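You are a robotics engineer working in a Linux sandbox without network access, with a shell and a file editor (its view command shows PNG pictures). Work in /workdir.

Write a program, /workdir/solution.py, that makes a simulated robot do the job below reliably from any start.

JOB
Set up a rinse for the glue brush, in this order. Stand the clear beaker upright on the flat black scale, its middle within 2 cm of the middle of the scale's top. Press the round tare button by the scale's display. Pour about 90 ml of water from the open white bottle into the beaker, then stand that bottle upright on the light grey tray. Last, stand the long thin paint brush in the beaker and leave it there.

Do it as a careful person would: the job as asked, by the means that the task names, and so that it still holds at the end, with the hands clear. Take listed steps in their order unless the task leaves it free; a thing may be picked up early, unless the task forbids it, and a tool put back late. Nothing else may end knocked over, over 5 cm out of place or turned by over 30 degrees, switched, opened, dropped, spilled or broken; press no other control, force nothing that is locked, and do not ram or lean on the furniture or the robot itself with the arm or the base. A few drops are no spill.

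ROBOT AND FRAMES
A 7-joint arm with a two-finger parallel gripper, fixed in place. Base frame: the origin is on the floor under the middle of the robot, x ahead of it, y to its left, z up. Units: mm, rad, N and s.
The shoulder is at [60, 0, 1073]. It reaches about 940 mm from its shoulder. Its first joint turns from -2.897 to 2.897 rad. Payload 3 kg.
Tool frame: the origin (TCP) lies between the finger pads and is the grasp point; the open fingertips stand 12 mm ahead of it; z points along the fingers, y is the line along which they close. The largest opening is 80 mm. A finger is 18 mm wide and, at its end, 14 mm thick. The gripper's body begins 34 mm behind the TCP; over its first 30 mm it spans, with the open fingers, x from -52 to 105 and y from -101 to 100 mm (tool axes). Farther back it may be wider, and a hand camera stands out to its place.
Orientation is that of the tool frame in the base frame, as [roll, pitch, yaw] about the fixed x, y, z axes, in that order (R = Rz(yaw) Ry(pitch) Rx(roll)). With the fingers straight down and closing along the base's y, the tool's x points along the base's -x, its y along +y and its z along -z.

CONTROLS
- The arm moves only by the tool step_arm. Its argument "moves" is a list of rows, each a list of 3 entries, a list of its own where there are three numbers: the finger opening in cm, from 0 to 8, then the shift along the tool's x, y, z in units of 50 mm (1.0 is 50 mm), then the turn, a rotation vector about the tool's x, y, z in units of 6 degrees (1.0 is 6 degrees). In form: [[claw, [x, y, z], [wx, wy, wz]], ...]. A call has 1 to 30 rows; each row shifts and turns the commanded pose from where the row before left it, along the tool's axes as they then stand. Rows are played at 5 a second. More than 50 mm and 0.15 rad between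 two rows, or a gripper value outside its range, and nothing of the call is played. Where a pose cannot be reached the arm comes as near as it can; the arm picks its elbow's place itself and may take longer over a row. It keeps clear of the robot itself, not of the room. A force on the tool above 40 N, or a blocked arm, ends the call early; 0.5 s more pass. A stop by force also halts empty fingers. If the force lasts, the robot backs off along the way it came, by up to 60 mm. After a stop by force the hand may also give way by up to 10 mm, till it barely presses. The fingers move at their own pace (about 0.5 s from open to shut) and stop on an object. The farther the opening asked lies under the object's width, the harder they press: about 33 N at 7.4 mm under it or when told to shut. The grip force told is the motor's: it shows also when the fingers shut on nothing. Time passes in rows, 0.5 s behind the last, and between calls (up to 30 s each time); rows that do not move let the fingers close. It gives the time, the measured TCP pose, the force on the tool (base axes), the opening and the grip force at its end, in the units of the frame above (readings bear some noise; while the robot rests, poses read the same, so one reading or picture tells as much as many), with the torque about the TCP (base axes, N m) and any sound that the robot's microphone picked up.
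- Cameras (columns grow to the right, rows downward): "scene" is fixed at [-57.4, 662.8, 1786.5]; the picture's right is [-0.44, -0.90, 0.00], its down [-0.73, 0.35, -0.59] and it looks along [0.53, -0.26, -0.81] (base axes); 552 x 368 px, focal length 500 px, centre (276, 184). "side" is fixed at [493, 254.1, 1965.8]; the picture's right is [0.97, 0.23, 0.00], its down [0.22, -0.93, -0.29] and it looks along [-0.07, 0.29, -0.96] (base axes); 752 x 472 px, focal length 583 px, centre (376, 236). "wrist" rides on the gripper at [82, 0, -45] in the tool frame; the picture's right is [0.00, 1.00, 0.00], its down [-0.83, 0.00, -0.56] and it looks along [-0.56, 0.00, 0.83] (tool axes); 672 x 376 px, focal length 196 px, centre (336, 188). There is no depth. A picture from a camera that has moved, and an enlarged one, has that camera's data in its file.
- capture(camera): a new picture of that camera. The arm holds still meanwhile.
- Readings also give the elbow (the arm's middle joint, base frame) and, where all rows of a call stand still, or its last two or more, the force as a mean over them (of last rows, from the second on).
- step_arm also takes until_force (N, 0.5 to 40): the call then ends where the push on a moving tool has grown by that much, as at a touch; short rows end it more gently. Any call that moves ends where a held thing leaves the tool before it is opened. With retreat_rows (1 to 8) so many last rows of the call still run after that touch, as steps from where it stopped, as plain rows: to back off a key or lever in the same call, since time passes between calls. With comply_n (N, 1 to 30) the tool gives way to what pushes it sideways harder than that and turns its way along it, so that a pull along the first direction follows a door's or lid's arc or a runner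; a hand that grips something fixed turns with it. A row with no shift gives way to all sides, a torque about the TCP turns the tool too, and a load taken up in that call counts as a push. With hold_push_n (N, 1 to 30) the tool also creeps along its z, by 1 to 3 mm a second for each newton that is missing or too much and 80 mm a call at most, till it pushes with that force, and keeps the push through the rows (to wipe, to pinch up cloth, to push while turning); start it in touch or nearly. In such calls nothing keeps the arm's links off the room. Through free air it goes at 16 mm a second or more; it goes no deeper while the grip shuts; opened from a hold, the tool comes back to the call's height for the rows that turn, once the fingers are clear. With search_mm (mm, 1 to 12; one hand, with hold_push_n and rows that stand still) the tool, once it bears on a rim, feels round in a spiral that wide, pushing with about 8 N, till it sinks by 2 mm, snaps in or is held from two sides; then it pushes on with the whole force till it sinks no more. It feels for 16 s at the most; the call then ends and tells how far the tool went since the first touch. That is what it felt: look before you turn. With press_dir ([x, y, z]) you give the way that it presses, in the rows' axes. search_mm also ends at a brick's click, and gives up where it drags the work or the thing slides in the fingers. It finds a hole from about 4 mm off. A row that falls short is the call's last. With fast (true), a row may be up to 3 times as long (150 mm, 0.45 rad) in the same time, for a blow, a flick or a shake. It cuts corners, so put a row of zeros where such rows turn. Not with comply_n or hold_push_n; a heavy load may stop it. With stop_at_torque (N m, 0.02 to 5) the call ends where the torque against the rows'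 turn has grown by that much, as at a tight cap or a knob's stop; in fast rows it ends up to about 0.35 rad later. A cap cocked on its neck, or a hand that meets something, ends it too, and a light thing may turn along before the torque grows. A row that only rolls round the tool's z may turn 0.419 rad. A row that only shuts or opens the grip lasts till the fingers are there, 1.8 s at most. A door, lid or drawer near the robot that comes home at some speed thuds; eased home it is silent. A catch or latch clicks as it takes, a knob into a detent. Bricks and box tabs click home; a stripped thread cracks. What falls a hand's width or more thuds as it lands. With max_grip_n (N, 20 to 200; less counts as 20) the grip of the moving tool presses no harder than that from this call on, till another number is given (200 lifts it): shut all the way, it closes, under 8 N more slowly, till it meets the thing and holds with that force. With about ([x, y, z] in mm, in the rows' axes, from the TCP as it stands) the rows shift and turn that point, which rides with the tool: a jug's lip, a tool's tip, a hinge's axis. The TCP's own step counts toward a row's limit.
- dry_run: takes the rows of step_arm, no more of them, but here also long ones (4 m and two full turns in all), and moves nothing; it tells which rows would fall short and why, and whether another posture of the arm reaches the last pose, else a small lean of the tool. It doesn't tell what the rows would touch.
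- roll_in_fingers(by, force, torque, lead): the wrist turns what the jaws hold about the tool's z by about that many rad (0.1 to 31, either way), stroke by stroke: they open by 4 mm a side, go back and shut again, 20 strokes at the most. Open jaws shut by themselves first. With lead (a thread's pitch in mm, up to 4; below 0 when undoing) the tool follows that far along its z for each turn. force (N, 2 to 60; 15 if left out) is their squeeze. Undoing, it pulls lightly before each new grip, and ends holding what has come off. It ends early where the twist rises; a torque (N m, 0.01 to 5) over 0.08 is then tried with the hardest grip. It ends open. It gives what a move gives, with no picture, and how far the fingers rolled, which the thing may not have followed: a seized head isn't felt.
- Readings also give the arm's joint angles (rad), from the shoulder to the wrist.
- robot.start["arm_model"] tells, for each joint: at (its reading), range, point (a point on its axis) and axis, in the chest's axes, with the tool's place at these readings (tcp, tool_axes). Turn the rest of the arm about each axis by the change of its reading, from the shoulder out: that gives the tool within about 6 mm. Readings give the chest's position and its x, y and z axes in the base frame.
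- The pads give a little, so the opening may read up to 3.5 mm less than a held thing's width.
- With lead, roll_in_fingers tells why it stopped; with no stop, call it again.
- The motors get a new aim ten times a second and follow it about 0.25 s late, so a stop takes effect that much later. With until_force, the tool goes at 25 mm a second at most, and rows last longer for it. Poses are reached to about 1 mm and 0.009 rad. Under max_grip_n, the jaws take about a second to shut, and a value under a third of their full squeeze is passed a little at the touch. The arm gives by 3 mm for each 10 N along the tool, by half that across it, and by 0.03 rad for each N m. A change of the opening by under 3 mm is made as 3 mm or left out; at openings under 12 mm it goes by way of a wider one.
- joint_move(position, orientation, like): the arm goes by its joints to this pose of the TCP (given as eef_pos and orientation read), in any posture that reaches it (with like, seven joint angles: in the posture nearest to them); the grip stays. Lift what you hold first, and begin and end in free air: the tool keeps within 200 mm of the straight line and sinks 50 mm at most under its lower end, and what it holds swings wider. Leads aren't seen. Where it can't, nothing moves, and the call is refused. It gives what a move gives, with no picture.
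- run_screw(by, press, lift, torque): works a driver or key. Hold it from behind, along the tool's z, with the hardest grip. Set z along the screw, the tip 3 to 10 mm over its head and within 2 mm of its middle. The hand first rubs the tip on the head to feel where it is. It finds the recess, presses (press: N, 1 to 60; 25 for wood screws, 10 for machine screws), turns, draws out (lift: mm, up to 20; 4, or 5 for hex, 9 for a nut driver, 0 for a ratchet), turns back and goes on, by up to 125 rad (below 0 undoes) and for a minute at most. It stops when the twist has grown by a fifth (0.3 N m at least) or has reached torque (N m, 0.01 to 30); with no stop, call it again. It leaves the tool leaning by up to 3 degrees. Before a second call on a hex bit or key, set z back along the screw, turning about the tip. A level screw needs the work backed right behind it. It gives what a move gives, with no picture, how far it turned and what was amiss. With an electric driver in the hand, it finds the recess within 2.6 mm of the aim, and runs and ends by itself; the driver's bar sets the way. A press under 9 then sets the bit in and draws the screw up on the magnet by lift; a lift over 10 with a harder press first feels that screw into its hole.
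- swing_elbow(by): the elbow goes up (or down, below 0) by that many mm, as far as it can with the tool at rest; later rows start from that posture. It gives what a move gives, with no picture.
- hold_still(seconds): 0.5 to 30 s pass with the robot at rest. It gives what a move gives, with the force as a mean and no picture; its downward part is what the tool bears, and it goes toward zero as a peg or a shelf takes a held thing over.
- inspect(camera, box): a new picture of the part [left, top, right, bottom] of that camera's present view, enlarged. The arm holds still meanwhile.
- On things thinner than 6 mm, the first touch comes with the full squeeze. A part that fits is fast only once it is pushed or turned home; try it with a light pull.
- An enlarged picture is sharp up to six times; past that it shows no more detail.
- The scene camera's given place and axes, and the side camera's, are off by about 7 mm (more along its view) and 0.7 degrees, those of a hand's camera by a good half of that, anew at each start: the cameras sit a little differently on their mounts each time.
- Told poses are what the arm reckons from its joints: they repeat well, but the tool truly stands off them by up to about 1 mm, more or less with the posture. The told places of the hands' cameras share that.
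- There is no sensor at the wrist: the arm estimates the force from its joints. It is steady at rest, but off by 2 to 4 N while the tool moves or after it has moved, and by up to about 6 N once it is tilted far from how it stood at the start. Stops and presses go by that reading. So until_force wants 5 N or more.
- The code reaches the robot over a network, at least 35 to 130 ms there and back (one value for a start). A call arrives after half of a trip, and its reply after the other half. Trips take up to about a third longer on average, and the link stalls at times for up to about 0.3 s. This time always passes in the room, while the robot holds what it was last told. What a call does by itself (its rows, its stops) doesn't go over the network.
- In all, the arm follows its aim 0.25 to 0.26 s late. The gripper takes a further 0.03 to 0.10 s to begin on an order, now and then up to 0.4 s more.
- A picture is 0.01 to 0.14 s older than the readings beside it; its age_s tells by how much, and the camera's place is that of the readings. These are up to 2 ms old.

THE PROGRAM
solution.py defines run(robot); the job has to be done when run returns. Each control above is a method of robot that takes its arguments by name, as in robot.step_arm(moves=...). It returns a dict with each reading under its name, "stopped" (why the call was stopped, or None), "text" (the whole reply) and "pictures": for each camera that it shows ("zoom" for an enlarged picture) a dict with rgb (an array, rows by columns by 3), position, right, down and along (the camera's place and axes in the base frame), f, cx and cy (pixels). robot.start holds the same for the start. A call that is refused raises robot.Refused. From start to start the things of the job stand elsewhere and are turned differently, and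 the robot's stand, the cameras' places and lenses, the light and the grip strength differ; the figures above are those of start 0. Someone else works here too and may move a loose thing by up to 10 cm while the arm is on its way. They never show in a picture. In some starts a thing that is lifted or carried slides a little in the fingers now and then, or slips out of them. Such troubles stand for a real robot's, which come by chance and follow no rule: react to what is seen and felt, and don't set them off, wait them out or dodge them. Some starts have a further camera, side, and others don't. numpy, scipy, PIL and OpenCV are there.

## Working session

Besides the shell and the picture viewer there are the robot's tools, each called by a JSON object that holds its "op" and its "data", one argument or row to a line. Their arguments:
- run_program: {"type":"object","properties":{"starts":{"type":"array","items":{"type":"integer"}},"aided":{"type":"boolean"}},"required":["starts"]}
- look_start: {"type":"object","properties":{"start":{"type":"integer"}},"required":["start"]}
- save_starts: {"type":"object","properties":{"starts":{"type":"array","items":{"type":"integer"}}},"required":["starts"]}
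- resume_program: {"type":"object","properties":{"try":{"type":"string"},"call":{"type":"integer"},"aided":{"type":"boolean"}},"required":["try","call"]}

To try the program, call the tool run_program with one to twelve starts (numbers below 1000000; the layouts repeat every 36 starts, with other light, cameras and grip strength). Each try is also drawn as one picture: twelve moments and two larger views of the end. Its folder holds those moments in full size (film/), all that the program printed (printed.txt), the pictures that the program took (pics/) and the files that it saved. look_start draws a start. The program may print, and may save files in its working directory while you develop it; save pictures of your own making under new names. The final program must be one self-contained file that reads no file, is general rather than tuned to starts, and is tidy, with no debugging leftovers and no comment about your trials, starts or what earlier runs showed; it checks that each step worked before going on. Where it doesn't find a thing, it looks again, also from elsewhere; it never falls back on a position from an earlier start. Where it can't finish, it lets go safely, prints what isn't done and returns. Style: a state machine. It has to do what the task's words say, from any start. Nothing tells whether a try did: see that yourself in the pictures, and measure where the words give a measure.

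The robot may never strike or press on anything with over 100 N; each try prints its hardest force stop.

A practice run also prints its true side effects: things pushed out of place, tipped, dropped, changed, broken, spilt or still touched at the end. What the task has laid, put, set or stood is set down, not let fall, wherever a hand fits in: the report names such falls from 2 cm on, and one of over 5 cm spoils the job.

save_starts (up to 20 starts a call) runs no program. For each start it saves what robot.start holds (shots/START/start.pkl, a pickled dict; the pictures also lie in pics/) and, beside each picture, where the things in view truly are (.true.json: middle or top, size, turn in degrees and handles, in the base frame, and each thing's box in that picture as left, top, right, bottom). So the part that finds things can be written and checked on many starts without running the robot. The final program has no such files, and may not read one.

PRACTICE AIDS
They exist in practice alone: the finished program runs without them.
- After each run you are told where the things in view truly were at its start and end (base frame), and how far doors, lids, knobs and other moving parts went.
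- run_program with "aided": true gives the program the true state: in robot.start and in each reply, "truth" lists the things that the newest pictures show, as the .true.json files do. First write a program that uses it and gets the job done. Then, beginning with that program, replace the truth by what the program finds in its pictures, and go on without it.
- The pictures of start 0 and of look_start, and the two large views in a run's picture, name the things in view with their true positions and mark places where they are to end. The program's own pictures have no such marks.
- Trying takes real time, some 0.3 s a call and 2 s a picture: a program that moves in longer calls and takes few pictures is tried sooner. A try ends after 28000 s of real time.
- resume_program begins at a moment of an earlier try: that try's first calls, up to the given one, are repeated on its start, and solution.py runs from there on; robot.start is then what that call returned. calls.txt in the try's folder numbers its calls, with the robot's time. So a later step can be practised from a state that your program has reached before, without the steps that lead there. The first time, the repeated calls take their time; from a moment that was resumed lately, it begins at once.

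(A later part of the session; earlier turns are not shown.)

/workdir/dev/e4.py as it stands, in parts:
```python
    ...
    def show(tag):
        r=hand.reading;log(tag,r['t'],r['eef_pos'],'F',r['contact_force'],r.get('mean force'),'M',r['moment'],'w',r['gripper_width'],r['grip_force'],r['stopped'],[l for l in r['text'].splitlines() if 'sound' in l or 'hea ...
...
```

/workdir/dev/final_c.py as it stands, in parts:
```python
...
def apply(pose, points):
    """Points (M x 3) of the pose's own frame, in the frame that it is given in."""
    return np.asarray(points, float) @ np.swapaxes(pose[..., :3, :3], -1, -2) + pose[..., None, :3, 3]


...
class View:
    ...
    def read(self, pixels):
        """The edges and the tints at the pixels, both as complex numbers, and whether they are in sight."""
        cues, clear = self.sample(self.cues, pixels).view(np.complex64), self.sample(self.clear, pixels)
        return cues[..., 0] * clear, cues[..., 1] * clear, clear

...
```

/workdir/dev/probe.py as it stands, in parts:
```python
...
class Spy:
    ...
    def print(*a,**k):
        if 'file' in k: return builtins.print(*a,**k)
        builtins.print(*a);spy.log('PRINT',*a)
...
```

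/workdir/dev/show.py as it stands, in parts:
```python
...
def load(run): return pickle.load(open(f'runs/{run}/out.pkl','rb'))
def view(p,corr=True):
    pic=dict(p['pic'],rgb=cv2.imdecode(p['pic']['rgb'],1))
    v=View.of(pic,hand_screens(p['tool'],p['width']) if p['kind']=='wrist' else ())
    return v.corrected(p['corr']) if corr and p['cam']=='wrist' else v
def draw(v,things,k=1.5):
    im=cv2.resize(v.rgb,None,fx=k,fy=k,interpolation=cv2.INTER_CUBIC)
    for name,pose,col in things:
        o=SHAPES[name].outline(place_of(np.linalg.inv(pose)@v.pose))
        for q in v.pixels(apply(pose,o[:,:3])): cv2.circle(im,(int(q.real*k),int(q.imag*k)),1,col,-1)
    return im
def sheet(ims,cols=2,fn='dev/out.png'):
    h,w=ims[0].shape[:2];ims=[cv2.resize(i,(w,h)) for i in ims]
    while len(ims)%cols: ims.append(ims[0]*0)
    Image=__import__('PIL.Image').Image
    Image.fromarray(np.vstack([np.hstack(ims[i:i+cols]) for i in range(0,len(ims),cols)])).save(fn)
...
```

```bash
cd /workdir; grep -v "  watch\|  grams\|  find" runs/040_start407205/log.txt | head -60; echo; grep -v "  watch\|  grams\|  find" runs/040_start31/log.txt | tail -42 | head -24;  echo; grep -v "  watch\|  grams\|  find" runs/040_start21/log.txt | grep -A12 "STATE take_bottle" | head -50
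```

```text
[0 0s] STATE survey cpu 0
[18 27s]   errs beaker [0.3 0.7] scale [1.1 1. ] -0.3 bottle [0.1 0.7] tray [ 0.1 -0. ] 0.1 brush [ 0.3 -0.8] -1.3 corr [-1.6  3.4  2.5]
[18 27s] STATE take_beaker cpu 27
[28 64s] STATE place_beaker cpu 31
[43 79s] STOP step_arm stopped in row 17: the force on the tool changed by as much as was asked; the commanded pose now lies on the r [723.1, 403.1, 973.2] [1.7, -0.1, 2.8] 57.8
[46 82s] STATE tare cpu 33
[58 100s] STOP step_arm stopped in row 12: the force on the tool changed by as much as was asked; the commanded pose now lies on the r [686.9, 307.9, 931.8] [1.0, 0.4, 4.6] 0.0
[58 100s] heard: click
[60 102s] STATE take_bottle cpu 34
[71 122s] STATE pour cpu 40
[82 132s] TRUTH MOVED beaker [724.0, 403.0, 956.0] -161.0 -> [745.0, 421.0, 956.0] -152.0 tilt 0
[82 132s] TRUTH MOVED scale [723.0, 403.0, 909.0] -53.0 -> [744.0, 422.0, 909.0] -41.0 tilt 0
[83 132s] PRINT pour: the beaker isn't where it was
[83 132s] STATE recover cpu 42
[92 141s] STOP step_arm stopped in row 10: the force on the tool changed by as much as was asked; the commanded pose now lies on the r [689.5, 196.5, 1010.5] [-0.4, -1.1, 1.3] 57.5
[104 158s]   locate  scale 0.09/0.67 True
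[104 158s]   locate  bottle 0.55 True
[104 158s]   locate  beaker 0.04/0.47 True
[113 170s]   locate  bottle 0.51 True
[113 170s]   errs beaker [1.6 0.5] scale [1.3 1. ] -0.3 bottle [-0.  2.] tray [ 0.1 -0. ] 0.1 brush [ 0.3 -0.8] -1.3 corr [-1.6  3.4  2.5]
[113 170s] STATE take_bottle cpu 45
[123 209s] STATE pour cpu 71
[123 209s] PRINT pour: no clear way was found
[123 209s] STATE recover cpu 72
[128 218s] STOP step_arm stopped in row 28: the force on the tool changed by as much as was asked; the commanded pose now lies on the r [689.1, 195.4, 985.4] [0.1, -0.4, 0.8] 59.1
[140 235s]   locate  bottle 0.50 True
[140 235s]   errs beaker [1.6 0.5] scale [1.3 1. ] -0.3 bottle [-1.1  3. ] tray [ 0.1 -0. ] 0.1 brush [ 0.3 -0.8] -1.3 corr [-1.6  3.4  2.5]
[140 235s] STATE take_bottle cpu 73
[150 274s] STATE pour cpu 100
[150 274s] PRINT pour: no clear way was found
[150 274s] STATE recover cpu 100
[155 284s] STOP step_arm stopped in row 26: the force on the tool changed by as much as was asked; the commanded pose now lies on the r [689.1, 195.4, 984.8] [1.7, -0.3, 3.4] 58.3
[167 300s]   locate  bottle 0.51 True
[167 300s]   errs beaker [1.6 0.5] scale [1.3 1. ] -0.3 bottle [-1.2  2.2] tray [ 0.1 -0. ] 0.1 brush [ 0.3 -0.8] -1.3 corr [-1.6  3.4  2.5]
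[167 300s] STATE take_bottle cpu 102
[177 339s] STATE pour cpu 129
[177 339s] PRINT pour: no clear way was found
[177 339s] STATE recover cpu 129
[182 349s] STOP step_arm stopped in row 27: the force on the tool changed by as much as was asked; the commanded pose now lies on the r [690.0, 195.6, 985.0] [1.9, 0.3, 3.5] 58.1
[194 366s]   locate  bottle 0.51 True
[194 366s]   errs beaker [1.6 0.5] scale [1.3 1. ] -0.3 bottle [-2.   4.3] tray [ 0.1 -0. ] 0.1 brush [ 0.3 -0.8] -1.3 corr [-1.6  3.4  2.5]
[194 366s] STATE take_bottle cpu 132
[204 401s] STATE pour cpu 155
[204 401s] PRINT pour: no clear way was found
[204 401s] STATE recover cpu 155
[206 404s]   FOLLOWED bottle [-4.5 -2.4  0.9] [-0.9  0.4 -0. ] err [ 1.4 -0.2  1. ] tilt 1.0/0
[211 412s] STOP step_arm stopped in row 27: the force on the tool changed by as much as was asked; the commanded pose now lies on the r [686.8, 197.9, 984.8] [1.0, -0.6, 2.1] 59.4
[223 429s]   locate  bottle 0.52 True
[223 429s]   errs beaker [1.6 0.5] scale [1.3 1. ] -0.3 bottle [2.2 1.8] tray [ 0.1 -0. ] 0.1 brush [ 0.3 -0.8] -1.3 corr [-1.6  3.4  2.5]
[223 429s] STATE take_bottle cpu 157
[233 467s] STATE pour cpu 183
[233 467s] PRINT pour: no clear way was found
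[233 467s] STATE recover cpu 183
[238 476s] STOP step_arm stopped in row 26: the force on the tool changed by as much as was asked; the commanded pose now lies on the r [690.3, 195.1, 986.0] [-1.3, 0.0, 2.9] 57.5
[250 493s]   locate  bottle 0.50 True
[250 493s]   errs beaker [1.6 0.5] scale [1.3 1. ] -0.3 bottle [-0.9  2. ] tray [ 0.1 -0. ] 0.1 brush [ 0.3 -0.8] -1.3 corr [-1.6  3.4  2.5]
[250 493s] STATE take_bottle cpu 185
[260 533s] STATE pour cpu 212
[260 533s] PRINT pour: no clear way was found
[260 533s] STATE recover cpu 213

[208 237s]   locate  scale 0.71 True
[208 237s]   locate  beaker 0.45 True
[208 237s]   errs beaker [ 0.5 -0.6] scale [ 1.5 -0.6] -0.6 bottle [ 0.7 -0.1] tray [-0.3 -0.1] 0.1 brush [ 1.5 -0.6] 1.0 corr [ 2.5 -4.8 -1.1]
[208 237s] STATE take_brush cpu 51
[210 245s] PRINT take_brush: the arm finds no way there
[210 245s] STATE recover cpu 54
[219 258s]   locate  scale 0.71 True
[219 258s]   locate  beaker 0.46 True
[219 258s]   errs beaker [ 0.5 -0.6] scale [ 1.5 -0.6] -0.6 bottle [ 0.7 -0.1] tray [-0.3 -0.1] 0.1 brush [ 1.5 -0.6] 1.0 corr [ 2.5 -4.8 -1.1]
[219 258s] STATE take_brush cpu 54
[221 264s] PRINT take_brush: the arm finds no way there
[221 264s] STATE recover cpu 58
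[230 277s]   locate  scale 0.71 True
[230 277s]   locate  beaker 0.45 True
[230 277s]   errs beaker [ 0.5 -0.6] scale [ 1.5 -0.6] -0.6 bottle [ 0.7 -0.1] tray [-0.3 -0.1] 0.1 brush [ 1.5 -0.6] 1.0 corr [ 2.5 -4.8 -1.1]
[230 277s] STATE take_brush cpu 58
[232 284s] PRINT take_brush: the arm finds no way there
[232 284s] STATE recover cpu 62
[241 297s]   locate  scale 0.71 True
[241 297s]   locate  beaker 0.45 True
[241 297s]   errs beaker [ 0.5 -0.6] scale [ 1.5 -0.6] -0.6 bottle [ 0.7 -0.1] tray [-0.3 -0.1] 0.1 brush [ 1.5 -0.6] 1.0 corr [ 2.5 -4.8 -1.1]
[241 297s] STATE take_brush cpu 62
[243 304s] PRINT take_brush: the arm finds no way there
[243 304s] STATE recover cpu 65

[58 96s] STATE take_bottle cpu 35
[61 104s] PRINT take_bottle: the arm finds no way there
[61 104s] STATE recover cpu 37
[70 115s]   locate  scale 0.73 True
[70 115s]   locate  beaker 0.54 True
[70 115s]   errs beaker [-1.3  1.2] scale [-0.3  0.2] -0.1 bottle [-0.   1.5] tray [-0.5 -0. ] -0.3 brush [-0.3  2. ] -0.4 corr [ 0.7  1.8 -4.1]
[70 115s] STATE take_bottle cpu 38
[80 130s] STATE pour cpu 42
[97 144s] TRUE SLIDE bottle [2.5 0.5 6.5] total [2.5 0.5 6.5] tilt 14 z 985.0 w 57.3
[99 145s] TRUTH MOVED beaker [509.0, 435.0, 956.0] 12.0 -> [518.0, 441.0, 956.0] 9.0 tilt 0
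[99 145s] TRUTH MOVED scale [508.0, 436.0, 909.0] -55.0 -> [518.0, 441.0, 909.0] -58.0 tilt 0
[100 145s] PRINT pour: the beaker isn't where it was
[100 145s] STATE recover cpu 44
[107 152s] STOP step_arm stopped in row 6: the force on the tool changed by as much as was asked; the commanded pose now lies on the ro [326.3, 470.8, 1015.0] [1.4, -1.3, 1.9] 57.3
[119 166s]   locate  scale 0.22/0.72 True
[119 166s]   locate  bottle 0.08/0.43 True
[119 166s]   locate  beaker 0.09/0.53 True
[128 179s]   locate  scale 0.65 True
[128 179s]   locate  tray 0.42 True
--
[128 179s] STATE take_bottle cpu 47
[138 196s] STATE pour cpu 51
[221 249s] PRINT poured 90.8 g
[221 249s] STATE place_bottle cpu 56
[234 263s] STOP step_arm stopped in row 23: the force on the tool changed by as much as was asked; the commanded pose now lies on the r [203.8, 546.9, 992.3] [-2.2, -2.8, 2.7] 58.5
[247 277s]   locate  tray 0.36 True
[247 277s]   locate  bottle 0.60 True
[247 277s]   locate  brush 0.31 True
[247 277s] STATE take_brush cpu 58
[253 292s] TRUTH MOVED brush [124.0, 477.0, 905.0] -45.0 -> [68.0, 526.0, 905.0] -46.0 tilt 0
[254 292s] TRUTH MOVED brush [68.0, 526.0, 905.0] -46.0 -> [61.0, 532.0, 905.0] -46.0 tilt 0
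[256 295s] PRINT take_brush: the brush isn't where it was
[256 295s] STATE recover cpu 63
```

View /workdir/runs/040_start407205/film.png

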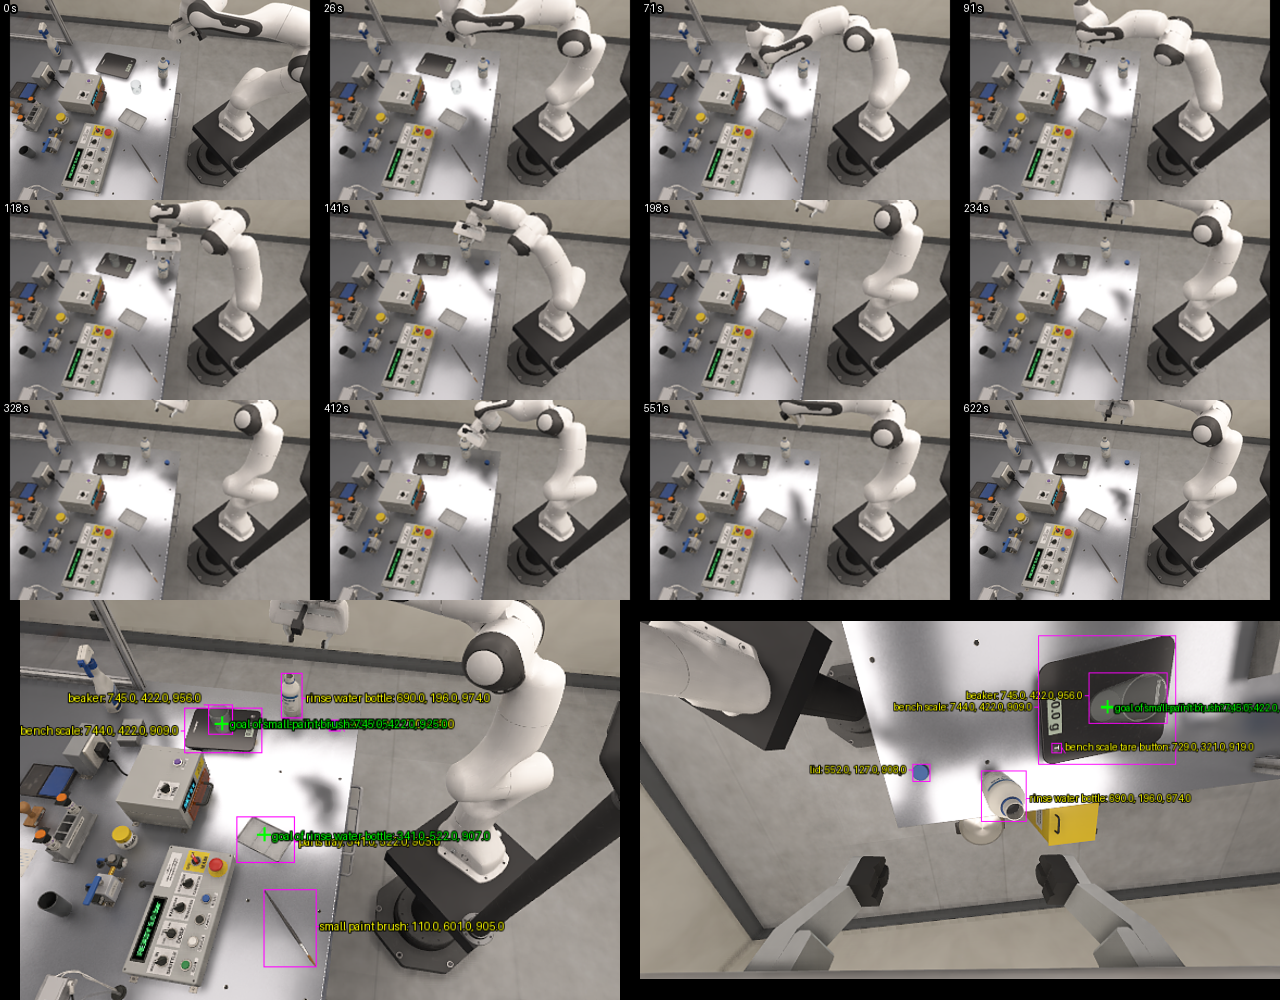

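```bash
cd /workdir; sed -n '/^\[80 /,/^\[100 /p' runs/040_start21/log.txt | cut -c1-170; cat > dev/x10.py <<'EOF'
exec(open('dev/show.py').read().split("if __name__")[0])
for run,a,b in (('040_start21',92,101),('040_start407205',78,84)):
    for c in pickle.load(open(f'runs/{run}/calls.pkl','rb')):
        if a<=c['n']<=b: print(c['n'],c['name'],c['eef_pos'],c['contact_force'],c['gripper_width'],*[(k,c['T'][k]['centre'],c['T'][k]['tilt']) for k in ('bottle','scale')],c['T']['bottle']['foot_top_z'])
P=[p for p in load('040_start21') if 94<=p['n']<=100 and p['kind']=='wrist']
sheet([draw(view(p),[('bottle',p['tool']@p['grip'],(255,0,0)),('scale',p['places']['scale'],(0,255,0))],1.4) for p in P])
C=pickle.load(open('runs/040_start31/calls.pkl','rb'))
for c in C[205:212]: print(c['n'],c['name'],c['eef_pos'],c['joint angles'])
EOF
python dev/x10.py; sed -n 206,216p runs/040_start31/calls.txt | cut -c1-300
```

```text
[80 130s] STATE pour cpu 42
[82 132s]   watch  tray 0.48 brush 0.28 | scale [-0.3  0.2] -0.1 beaker [-1.3  1.2]
[84 134s]   watch  tray 0.49 brush 0.29 | scale [-0.3  0.2] -0.1 beaker [-1.3  1.2]
[86 135s]   watch  tray 0.48 brush 0.31 | scale [-0.3  0.2] -0.1 beaker [-1.3  1.2]
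[88 136s]   watch  tray 0.49 brush 0.33 | scale [-0.3  0.2] -0.1 beaker [-1.3  1.2]
[90 138s]   watch  tray 0.45 brush 0.35 | scale [-0.3  0.2] -0.1 beaker [-1.3  1.2]
[92 139s]   watch  brush 0.36 | scale [-0.3  0.2] -0.1 beaker [-1.3  1.2]
[94 141s]   watch  brush 0.35 | scale [-0.3  0.2] -0.1 beaker [-1.3  1.2]
[96 142s]   watch  brush 0.33 | scale [-0.3  0.2] -0.1 beaker [-1.3  1.2]
[97 144s] TRUE SLIDE bottle [2.5 0.5 6.5] total [2.5 0.5 6.5] tilt 14 z 985.0 w 57.3
[98 144s]   watch  beaker 0.32/0.30 | scale [-0.3  0.2] -0.1 beaker [-1.3  1.2]
[99 145s] TRUTH MOVED beaker [509.0, 435.0, 956.0] 12.0 -> [518.0, 441.0, 956.0] 9.0 tilt 0
[99 145s] TRUTH MOVED scale [508.0, 436.0, 909.0] -55.0 -> [518.0, 441.0, 909.0] -58.0 tilt 0
[100 145s]   watch  beaker 0.34 | scale [-10.3  -4.8] 2.9 beaker [-10.3  -4.8]
92 capture None None None ('bottle', [333.0, 399.0, 987.0], 0) ('scale', [508.0, 436.0, 909.0], 0) [912.0, 1061.0]
93 step_arm [344.2, 407.8, 1023.4] [2.9, 3.5, -2.9] 57.8 ('bottle', [343.0, 405.0, 987.0], 0) ('scale', [508.0, 436.0, 909.0], 0) [913.0, 1062.0]
94 capture None None None ('bottle', [343.0, 405.0, 987.0], 0) ('scale', [508.0, 436.0, 909.0], 0) [913.0, 1062.0]
95 step_arm [353.5, 413.8, 1022.6] [2.8, 3.3, -2.4] 57.3 ('bottle', [353.0, 411.0, 985.0], 0) ('scale', [508.0, 436.0, 909.0], 0) [911.0, 1059.0]
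96 capture None None None ('bottle', [353.0, 411.0, 985.0], 0) ('scale', [508.0, 436.0, 909.0], 0) [911.0, 1059.0]
97 step_arm [363.3, 419.6, 1022.4] [1.7, 0.6, -3.0] 57.3 ('bottle', [365.0, 410.0, 985.0], 14) ('scale', [508.0, 436.0, 909.0], 0) [904.0, 1065.0]
98 capture None None None ('bottle', [364.0, 410.0, 985.0], 14) ('scale', [508.0, 436.0, 909.0], 0) [904.0, 1066.0]
99 step_arm [372.1, 425.0, 1023.2] [-1.2, -1.9, -2.4] 57.3 ('bottle', [375.0, 415.0, 985.0], 17) ('scale', [518.0, 441.0, 909.0], 0) [904.0, 1066.0]
100 capture None None None ('bottle', [375.0, 415.0, 985.0], 17) ('scale', [518.0, 441.0, 909.0], 0) [904.0, 1066.0]
101 step_arm [345.2, 452.1, 1023.3] [1.9, 0.0, -1.6] 57.3 ('bottle', [351.0, 443.0, 985.0], 17) ('scale', [518.0, 442.0, 909.0], 0) [904.0, 1066.0]
78 step_arm [610.8, 254.3, 1022.6] [-0.2, -0.3, 0.5] 57.5 ('bottle', [609.0, 256.0, 987.0], 1) ('scale', [722.0, 402.0, 909.0], 0) [912.0, 1061.0]
79 capture None None None ('bottle', [609.0, 256.0, 987.0], 1) ('scale', [722.0, 402.0, 909.0], 0) [913.0, 1061.0]
80 step_arm [649.4, 270.1, 1022.8] [-0.1, -1.3, -1.7] 57.5 ('bottle', [648.0, 272.0, 987.0], 1) ('scale', [723.0, 403.0, 909.0], 0) [912.0, 1061.0]
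81 capture None None None ('bottle', [648.0, 272.0, 987.0], 1) ('scale', [723.0, 403.0, 909.0], 0) [912.0, 1062.0]
82 step_arm [689.0, 286.6, 1023.0] [-0.4, -1.5, -1.5] 57.5 ('bottle', [687.0, 288.0, 987.0], 2) ('scale', [744.0, 422.0, 909.0], 0) [912.0, 1062.0]
83 capture None None None ('bottle', [688.0, 288.0, 987.0], 2) ('scale', [744.0, 422.0, 909.0], 0) [912.0, 1062.0]
84 step_arm [689.3, 248.5, 1023.0] [2.5, -0.1, -0.9] 57.5 ('bottle', [688.0, 250.0, 987.0], 1) ('scale', [744.0, 422.0, 909.0], 0) [912.0, 1062.0]
206 joint_move [549.1, 311.8, 1209.6] [-0.229, 0.173, 0.791, 1.548, 0.119, 1.56, 1.208]
207 step_arm [549.0, 311.9, 1209.6] [-0.229, 0.173, 0.791, 1.548, 0.119, 1.56, 1.206]
208 capture None None
209 joint_move [339.2, 401.4, 1275.8] [-0.112, -0.325, 0.82, 1.763, 0.405, 1.646, 1.497]
210 joint_move [243.7, 421.4, 1272.5] [-0.122, -0.602, 0.864, 1.869, 0.578, 1.698, 1.609]
211 joint_move [548.7, 311.7, 1209.8] [-0.059, 0.182, 0.794, 1.531, -0.356, 1.618, -1.047]
212 step_arm [548.7, 311.7, 1209.7] [-0.059, 0.182, 0.794, 1.531, -0.356, 1.62, -1.047]
206 236.2 s joint_move
207 237.2 s step_arm
208 237.2 s capture
209 242.6 s joint_move
210 244.7 s joint_move
211 249.8 s joint_move
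212 250.8 s step_arm
213 250.9 s capture
214 253.2 s joint_move
215 254.2 s step_arm
216 254.3 s capture
```

View /workdir/dev/out.png

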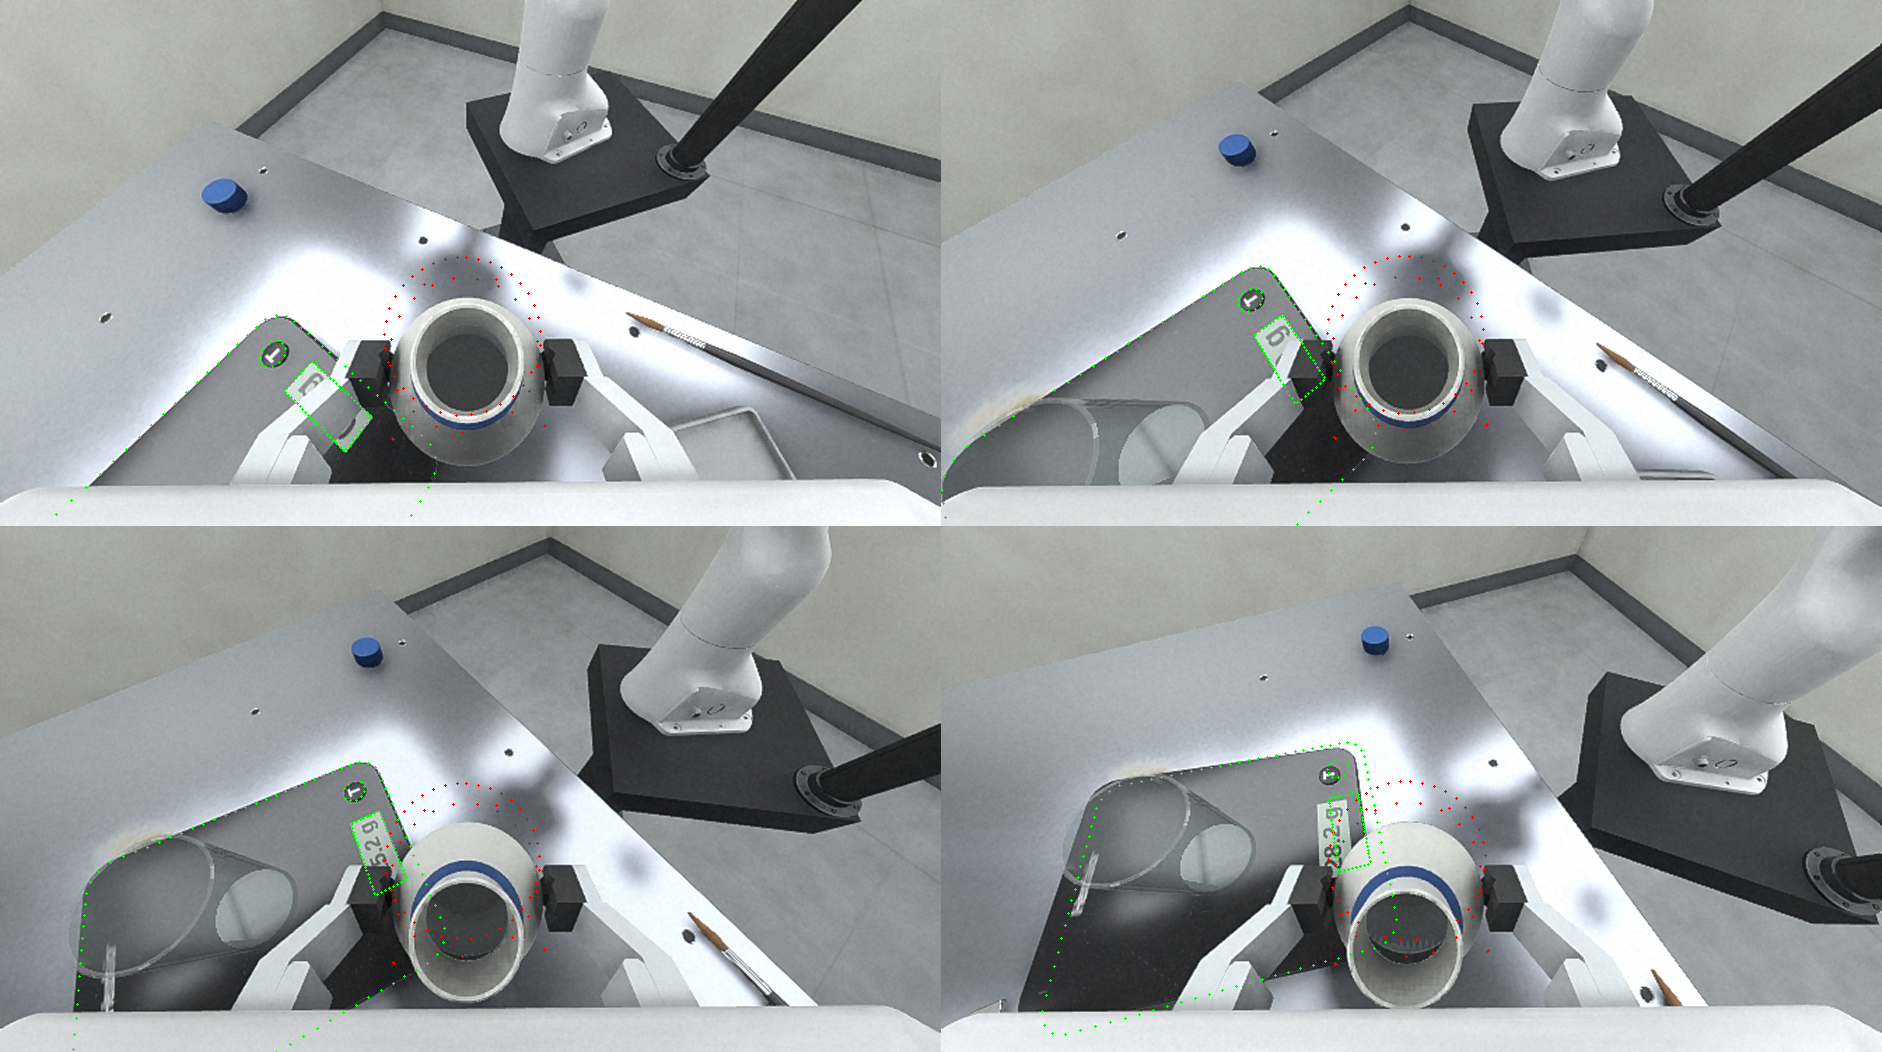

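```bash
cd /workdir; cat > dev/x11.py <<'EOF'
exec(open('dev/show.py').read().split("if __name__")[0])
import os
for run,a,b in (('040_start21',77,87),('040_start407205',68,77)):
    for c in pickle.load(open(f'runs/{run}/calls.pkl','rb')):
        if a<=c['n']<=b and c['eef_pos']: print(c['n'],c['name'],c['t'],c['eef_pos'],c['contact_force'],c['gripper_width'],c['T']['bottle']['centre'],c['T']['bottle']['tilt'],c['text'].split('grip_force')[1][:8])
for d in sorted(glob.glob('runs/0[234]*_start*')):
    if not os.path.exists(d+'/out.pkl') or int(d[5:8])<21: continue
    P=pickle.load(open(d+'/out.pkl','rb'))
    for name,cen in (('bottle',74),('beaker',37.5)):
        H=[p for p in P if p['held']==name and p['kind']=='wrist' and name in p['T']]
        E=np.array([apply(inv(p['tool']@p['grip']),[p['T'][name]['centre']])[0,2]-cen for p in H])
        if len(E) and abs(E).max()>4.5: print(d[5:],name,len(H),' '.join(f'{e:.0f}' for e in E[:60]),'w',' '.join(f"{p['width']:.1f}" for p in H[:3]))
EOF
python dev/x11.py
```

```text
78 step_arm 128.8 [287.2, 369.4, 984.9] [4.8, 2.5, 2.2] 79.7 [284.0, 369.0, 974.0] 0 : 0.0
jo
80 step_arm 130.3 [287.4, 369.1, 984.9] [4.6, 2.1, 2.5] 58.8 [284.0, 370.0, 974.0] 0 : 32.5
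j
81 step_arm 132.2 [286.8, 369.4, 1023.3] [3.6, 2.4, -1.2] 57.8 [284.0, 369.0, 987.0] 1 : 33.1
j
83 step_arm 133.6 [296.9, 375.5, 1022.3] [4.7, 2.9, -1.5] 57.8 [294.0, 375.0, 986.0] 0 : 33.1
j
85 step_arm 135.0 [306.3, 382.0, 1022.4] [4.2, 2.6, -1.2] 57.8 [304.0, 381.0, 986.0] 0 : 33.2
j
87 step_arm 136.5 [316.2, 388.2, 1023.0] [5.4, 1.4, -0.6] 57.8 [314.0, 387.0, 987.0] 0 : 33.0
j
69 step_arm 120.6 [491.4, 206.1, 984.8] [-0.1, -1.6, 2.6] 79.9 [489.0, 207.0, 974.0] 0 : 0.0
jo
71 step_arm 122.2 [491.3, 206.3, 985.1] [0.0, -1.7, 2.6] 57.8 [489.0, 208.0, 974.0] 0 : 44.0
j
72 step_arm 124.0 [490.8, 206.0, 1023.4] [0.6, 0.8, -0.9] 57.5 [489.0, 207.0, 987.0] 1 : 43.9
j
74 step_arm 125.5 [531.3, 221.9, 1022.6] [-1.6, -2.3, -1.1] 57.5 [529.0, 224.0, 987.0] 1 : 44.1
j
76 step_arm 126.9 [571.2, 237.6, 1023.1] [0.7, -0.6, 0.6] 57.5 [569.0, 239.0, 987.0] 1 : 44.4
j
021_start13 bottle 39 0 -0 0 0 -0 -1 0 0 0 0 -0 0 -0 0 -0 0 -5 -5 -5 -5 -5 -5 -6 -6 -6 -5 -2 -2 -1 -1 -1 -1 -1 -1 -1 -1 -1 -1 -1 w 59.0 59.0 59.0
021_start25 bottle 78 -1 -0 0 -1 -0 -0 0 -0 -0 -0 0 -1 0 1 -0 0 -0 -1 -1 -0 -1 -0 0 -1 -0 0 -0 6 6 6 6 6 6 6 6 6 7 6 6 6 6 6 11 11 11 -1 -0 -1 -1 0 -1 -1 -1 -0 -0 -1 -1 -1 -1 -1 w 59.8 59.8 59.8
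022_start15 bottle 47 -0 -0 0 -0 -0 1 -0 -0 -0 0 0 0 -0 -0 1 1 0 1 1 0 -0 1 0 0 1 0 0 0 0 0 1 0 1 1 0 0 0 -6 -6 -6 -6 -6 -7 -6 -6 -5 -6 w 57.9 57.9 57.9
022_start19 bottle 43 -37 0 -1 -1 1 0 0 -0 -0 0 1 2 2 2 2 2 2 3 2 2 2 2 2 2 3 2 2 2 2 2 0 -0 1 -0 0 0 -0 -0 0 -0 -0 -0 0 w 60.8 58.3 58.3
022_start24 bottle 41 -42 0 -0 0 -0 1 -1 -2 -2 -2 -3 -3 -3 -3 -3 -2 -2 -2 -2 -2 -2 -2 -2 -2 -2 -2 -2 -2 -2 -2 -2 -2 -3 -3 -2 -3 -2 -3 -3 -2 -3 w 44.5 59.7 59.7
022_start26 beaker 7 -8 -8 -8 -8 -8 -8 -8 w 58.7 58.7 58.5
025_start53 bottle 42 -38 1 0 0 0 -0 0 0 -0 -0 -0 0 -0 -0 -0 1 0 0 0 0 0 0 0 -0 0 0 -0 -0 0 1 1 0 1 -0 -0 0 0 0 -0 0 1 0 w 48.6 59.1 59.1
040_start21 bottle 42 -25 -25 -25 -25 -25 -25 -26 -27 -27 -27 -26 -27 -27 0 -0 1 -0 -0 0 0 -0 0 -0 -0 0 -0 -0 -1 0 -0 0 -0 -0 -0 -1 0 0 0 0 -0 0 -1 w 57.8 57.8 57.8
040_start407205 bottle 25 -25 -25 -25 -24 -25 -25 -25 -25 -25 -25 1 -0 0 -0 -0 0 -0 -1 -0 0 1 0 -0 -0 1 w 57.5 57.5 57.5
```

```bash
cd /workdir; ls; wc -l src/*.py; cat src/a_head.py src/b_things.py
```

```text
dev
pics
runs
shots
solution.py
src
start0
tt.py
  136 src/a_head.py
   80 src/b_things.py
  204 src/c_plan.py
   77 src/d_hand.py
  169 src/e1_view.py
  217 src/e2_match.py
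   49 src/e3_display.py
   45 src/e4_eye.py
  167 src/f_ways.py
  139 src/g1_things.py
  248 src/g2_worker.py
  233 src/g3_job.py
 1764 total
"""Set up a rinse for the glue brush.

A state machine stands the beaker on the scale, tares it, pours 90 ml from the
bottle by the scale's display, stands the bottle on the tray and leans the brush
in the beaker.  Things are found by matching their outlines in the hand camera's
pictures; every motion is first played through on a model of the arm and bench.

Units are mm, rad, N and g.  Poses are 4 x 4 matrices in the base frame, often in
batches.  A thing's frame lies in the middle of its foot, with z up.
"""
from collections import Counter, defaultdict
from contextlib import suppress
from dataclasses import dataclass, replace
from functools import cached_property, partial
from itertools import combinations

import cv2
import numpy as np
from numpy.linalg import inv
from scipy import fft
from scipy.optimize import least_squares
from scipy.spatial.distance import cdist
from scipy.spatial.transform import Rotation

deg = np.radians
X, Y, Z = np.eye(3)

BENCH_Z = 900.0
WANTED_GRAMS = 90.0
OPEN, SHUT = 80.0, 0.0
FAR = 500.0


class Trouble(Exception):
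    """A step didn't work out."""


class Swivelled(Trouble):
    """The held thing has turned between the fingers."""


class Moved(Trouble):
    """A thing isn't where it was."""

    def __init__(self, name):
        super().__init__(f"the {name} isn't where it was")
        self.name = name


# ------------------------------------------------------------------ geometry

def shift(offset):
    """Poses that only shift."""
    offset = np.asarray(offset, float)
    pose = np.zeros(offset.shape[:-1] + (4, 4)) + np.eye(4)
    pose[..., :3, 3] = offset
    return pose


def spin(vector):
    """Poses that only turn, by these rotation vectors."""
    vector = np.asarray(vector, float)
    pose = shift(np.zeros(vector.shape))
    matrices = Rotation.from_rotvec(vector.reshape(-1, 3)).as_matrix()
    pose[..., :3, :3] = matrices.reshape(vector.shape + (3,))
    return pose


def turn(axis, angle):
    return spin(np.multiply.outer(angle, axis))


def slide(axis, length):
    return shift(np.multiply.outer(length, axis))


def raised(poses, mm):
    return slide(Z, mm) @ poses


def backed(poses, mm):
    return poses @ slide(Z, -np.asarray(mm))


def place_of(pose):
    return pose[..., :3, 3]


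def yaw_of(pose):
    return np.arctan2(pose[..., 1, 0], pose[..., 0, 0])


def tilt_of(pose):
    return np.arccos(np.clip(pose[..., 2, 2], -1, 1))


def apply(pose, points):
    """Points (M x 3) of the pose's own frame, in the frame that it is given in."""
    return np.asarray(points, float) @ np.swapaxes(pose[..., :3, :3], -1, -2) + pose[..., None, :3, 3]


def rotation_between(start, end):
    """The rotation vector, in start's axes, that leads to end."""
    relative = np.swapaxes(start[..., :3, :3], -1, -2) @ end[..., :3, :3]
    return Rotation.from_matrix(relative.reshape(-1, 3, 3)).as_rotvec().reshape(relative.shape[:-1])


def between(start, end, mm, rad):
    """Poses on the straight way from start to end, in steps no longer than given."""
    way, vector = place_of(end) - place_of(start), rotation_between(start, end)
    count = int(np.ceil(max(1.0, length(way).max() / mm, length(vector).max() / rad)))
    return [shift(way * k / count) @ start @ spin(vector * k / count) for k in range(1, count + 1)]


def length(vectors):
    return np.linalg.norm(vectors, axis=-1)


def unit(vectors):
    return vectors / np.maximum(length(vectors), 1e-9)[..., None]


def grid(*ranges):
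    """All combinations of the values, as one flat array for each range."""
    return [axis.ravel() for axis in np.meshgrid(*ranges, indexing="ij")]


def turns(stop, step):
    return deg(np.arange(0, stop, step))


def hand_axes(heading, tilt):
    """The tool with its camera on the side of heading, and its fingers tilted that way from straight down."""
    return turn(Z, heading) @ turn(Y, -np.asarray(tilt)) @ turn(X, np.pi)


# ------------------------------------------------------- what the things are like

BEAKER_HEIGHT, BEAKER_RADIUS = 75.0, 27.5
BOTTLE_HEIGHT, NECK_RADIUS = 148.0, 12.0
BRUSH_HALF, BRUSH_AXIS = 112.5, 5.0
SCALE_TOP, TRAY_FLOOR = 18.0, 7.0
COLUMN_RADIUS = 130.0
BENCH_FRONT, BENCH_END = -297.0, 664.0    # its edges, along its own y and x
TARE_BUTTON = np.array([55.0, -86.0, 21.0])
DISPLAY_MIDDLE = np.array([0.0, -86.0, 18.3])

# The opening that takes a thing, and its width between the fingers.
OPENINGS = {"beaker": 76.0, "bottle": OPEN, "brush": 40.0}
WIDTHS = {"beaker": 58.0, "bottle": 58.0, "brush": 6.0}

# The beaker on its side, seen from the spot under its middle.
ON_ITS_SIDE = shift([-BEAKER_HEIGHT / 2, 0, BEAKER_RADIUS]) @ turn(Y, deg(88))

# Upright prisms to keep clear of: x, y, half length, half width, rounding, top.
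# The bench's frame lies under the stop button of its control panel.
SOLIDS = {
    "beaker": [(0, 0, 0, 0, 30, 75)],
    "bottle": [(0, 0, 0, 0, 30, 115), (0, 0, 0, 0, 17, 148)],
    "scale": [(0, 0, 67, 92, 18, 19)],
    "tray": [(0, 0, 64, 39, 4, 11)],
    "brush": [(0, 0, 108, 0, 5, 10)],
    "bench": [(-107, 55, 154, 85, 0, 46), (-109, 60, 120, 0, 18, 63), (-155, 5, 76, 0, 12, 54),
              (0, 0, 0, 0, 19, 71), (212, 206, 96, 86, 0, 111), (212, 172, 45, 0, 18, 128),
              (212, 118, 80, 6, 0, 58), (211, 100, 31, 12, 8, 49),
              (-40, 265, 140, 55, 0, 115), (546, -218, 0, 0, 17, 17),
              (150, 600, 600, 260, 0, 260), (-700, 350, 410, 330, 0, 330)],
}

FLAT, ROUND = ("scale", "tray", "brush"), ("beaker", "bottle")

# Balls that stand for a thing while it is held: x, y, z, radius.
FOOT_RING = [(np.cos(a), np.sin(a)) for a in deg(np.arange(0, 360, 45))]
BALLS = {
    "beaker": np.array([(22 * c, 22 * s, z, 7) for c, s in FOOT_RING for z in (7, 68)] + [(0, 0, 37, 29)]),
    "bottle": np.array([(23 * c, 23 * s, 7, 7) for c, s in FOOT_RING]
                       + [(0, 0, z, 30) for z in (30, 50, 70, 85, 97)]
                       + [(0, 0, 114, 20), (0, 0, 130, 15.5), (0, 0, 141, 13.5)]),
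    "brush": np.array([(x, 0, BRUSH_AXIS, 5) for x in np.linspace(-108, 108, 13)]),
}

HAND_BALLS = np.array(
    [(0, y, z, 21) for y in np.linspace(-80, 80, 7) for z in (-55, -92)]
    + [(x, y, -40, 6) for x in (-14, 14) for y in np.linspace(-94, 94, 9)]
    + [(-40, y, z, 14) for y in (-6, 6) for z in (-55, -70)]
    + [(90, 0, -68, 25), (55, 0, -86, 10), (0, 0, -138, 47), (-50, -50, -130, 27), (0, 85, -115, 20)])


def finger_balls(opening):
    return np.array([(x, side * (opening / 2 + y), z, radius) for side in (-1, 1)
                     for x, y, z, radius in ((-3, 7, 5, 7.5), (3, 7, 5, 7.5), (0, 9, -8, 9), (0, 17, -24, 11))])


def moved_balls(pose, balls):
    centres = apply(pose, balls[:, :3])
    return np.concatenate([centres, np.broadcast_to(balls[:, 3:], centres.shape[:-1] + (1,))], -1)


def lowest(balls):
    return (balls[..., 2] - balls[..., 3]).min(-1)


def gap_to_solids(balls, poses):
    """The least distance from each set of balls (N x M x 4) to the solids of the named things."""
    balls = balls.astype(np.float32)
    gap = np.full(len(balls), FAR)
    for name, pose in poses.items():
        local = apply(inv(pose), balls[..., :3]).astype(np.float32)
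        for x, y, half_x, half_y, rounding, top in SOLIDS[name]:
            aside = np.hypot(np.maximum(abs(local[..., 0] - x) - half_x, 0),
                             np.maximum(abs(local[..., 1] - y) - half_y, 0)) - rounding
            distance = np.hypot(np.maximum(aside, 0), np.maximum(local[..., 2] - top, 0))
            gap = np.minimum(gap, (distance - balls[..., 3]).min(1))
    return gap
```

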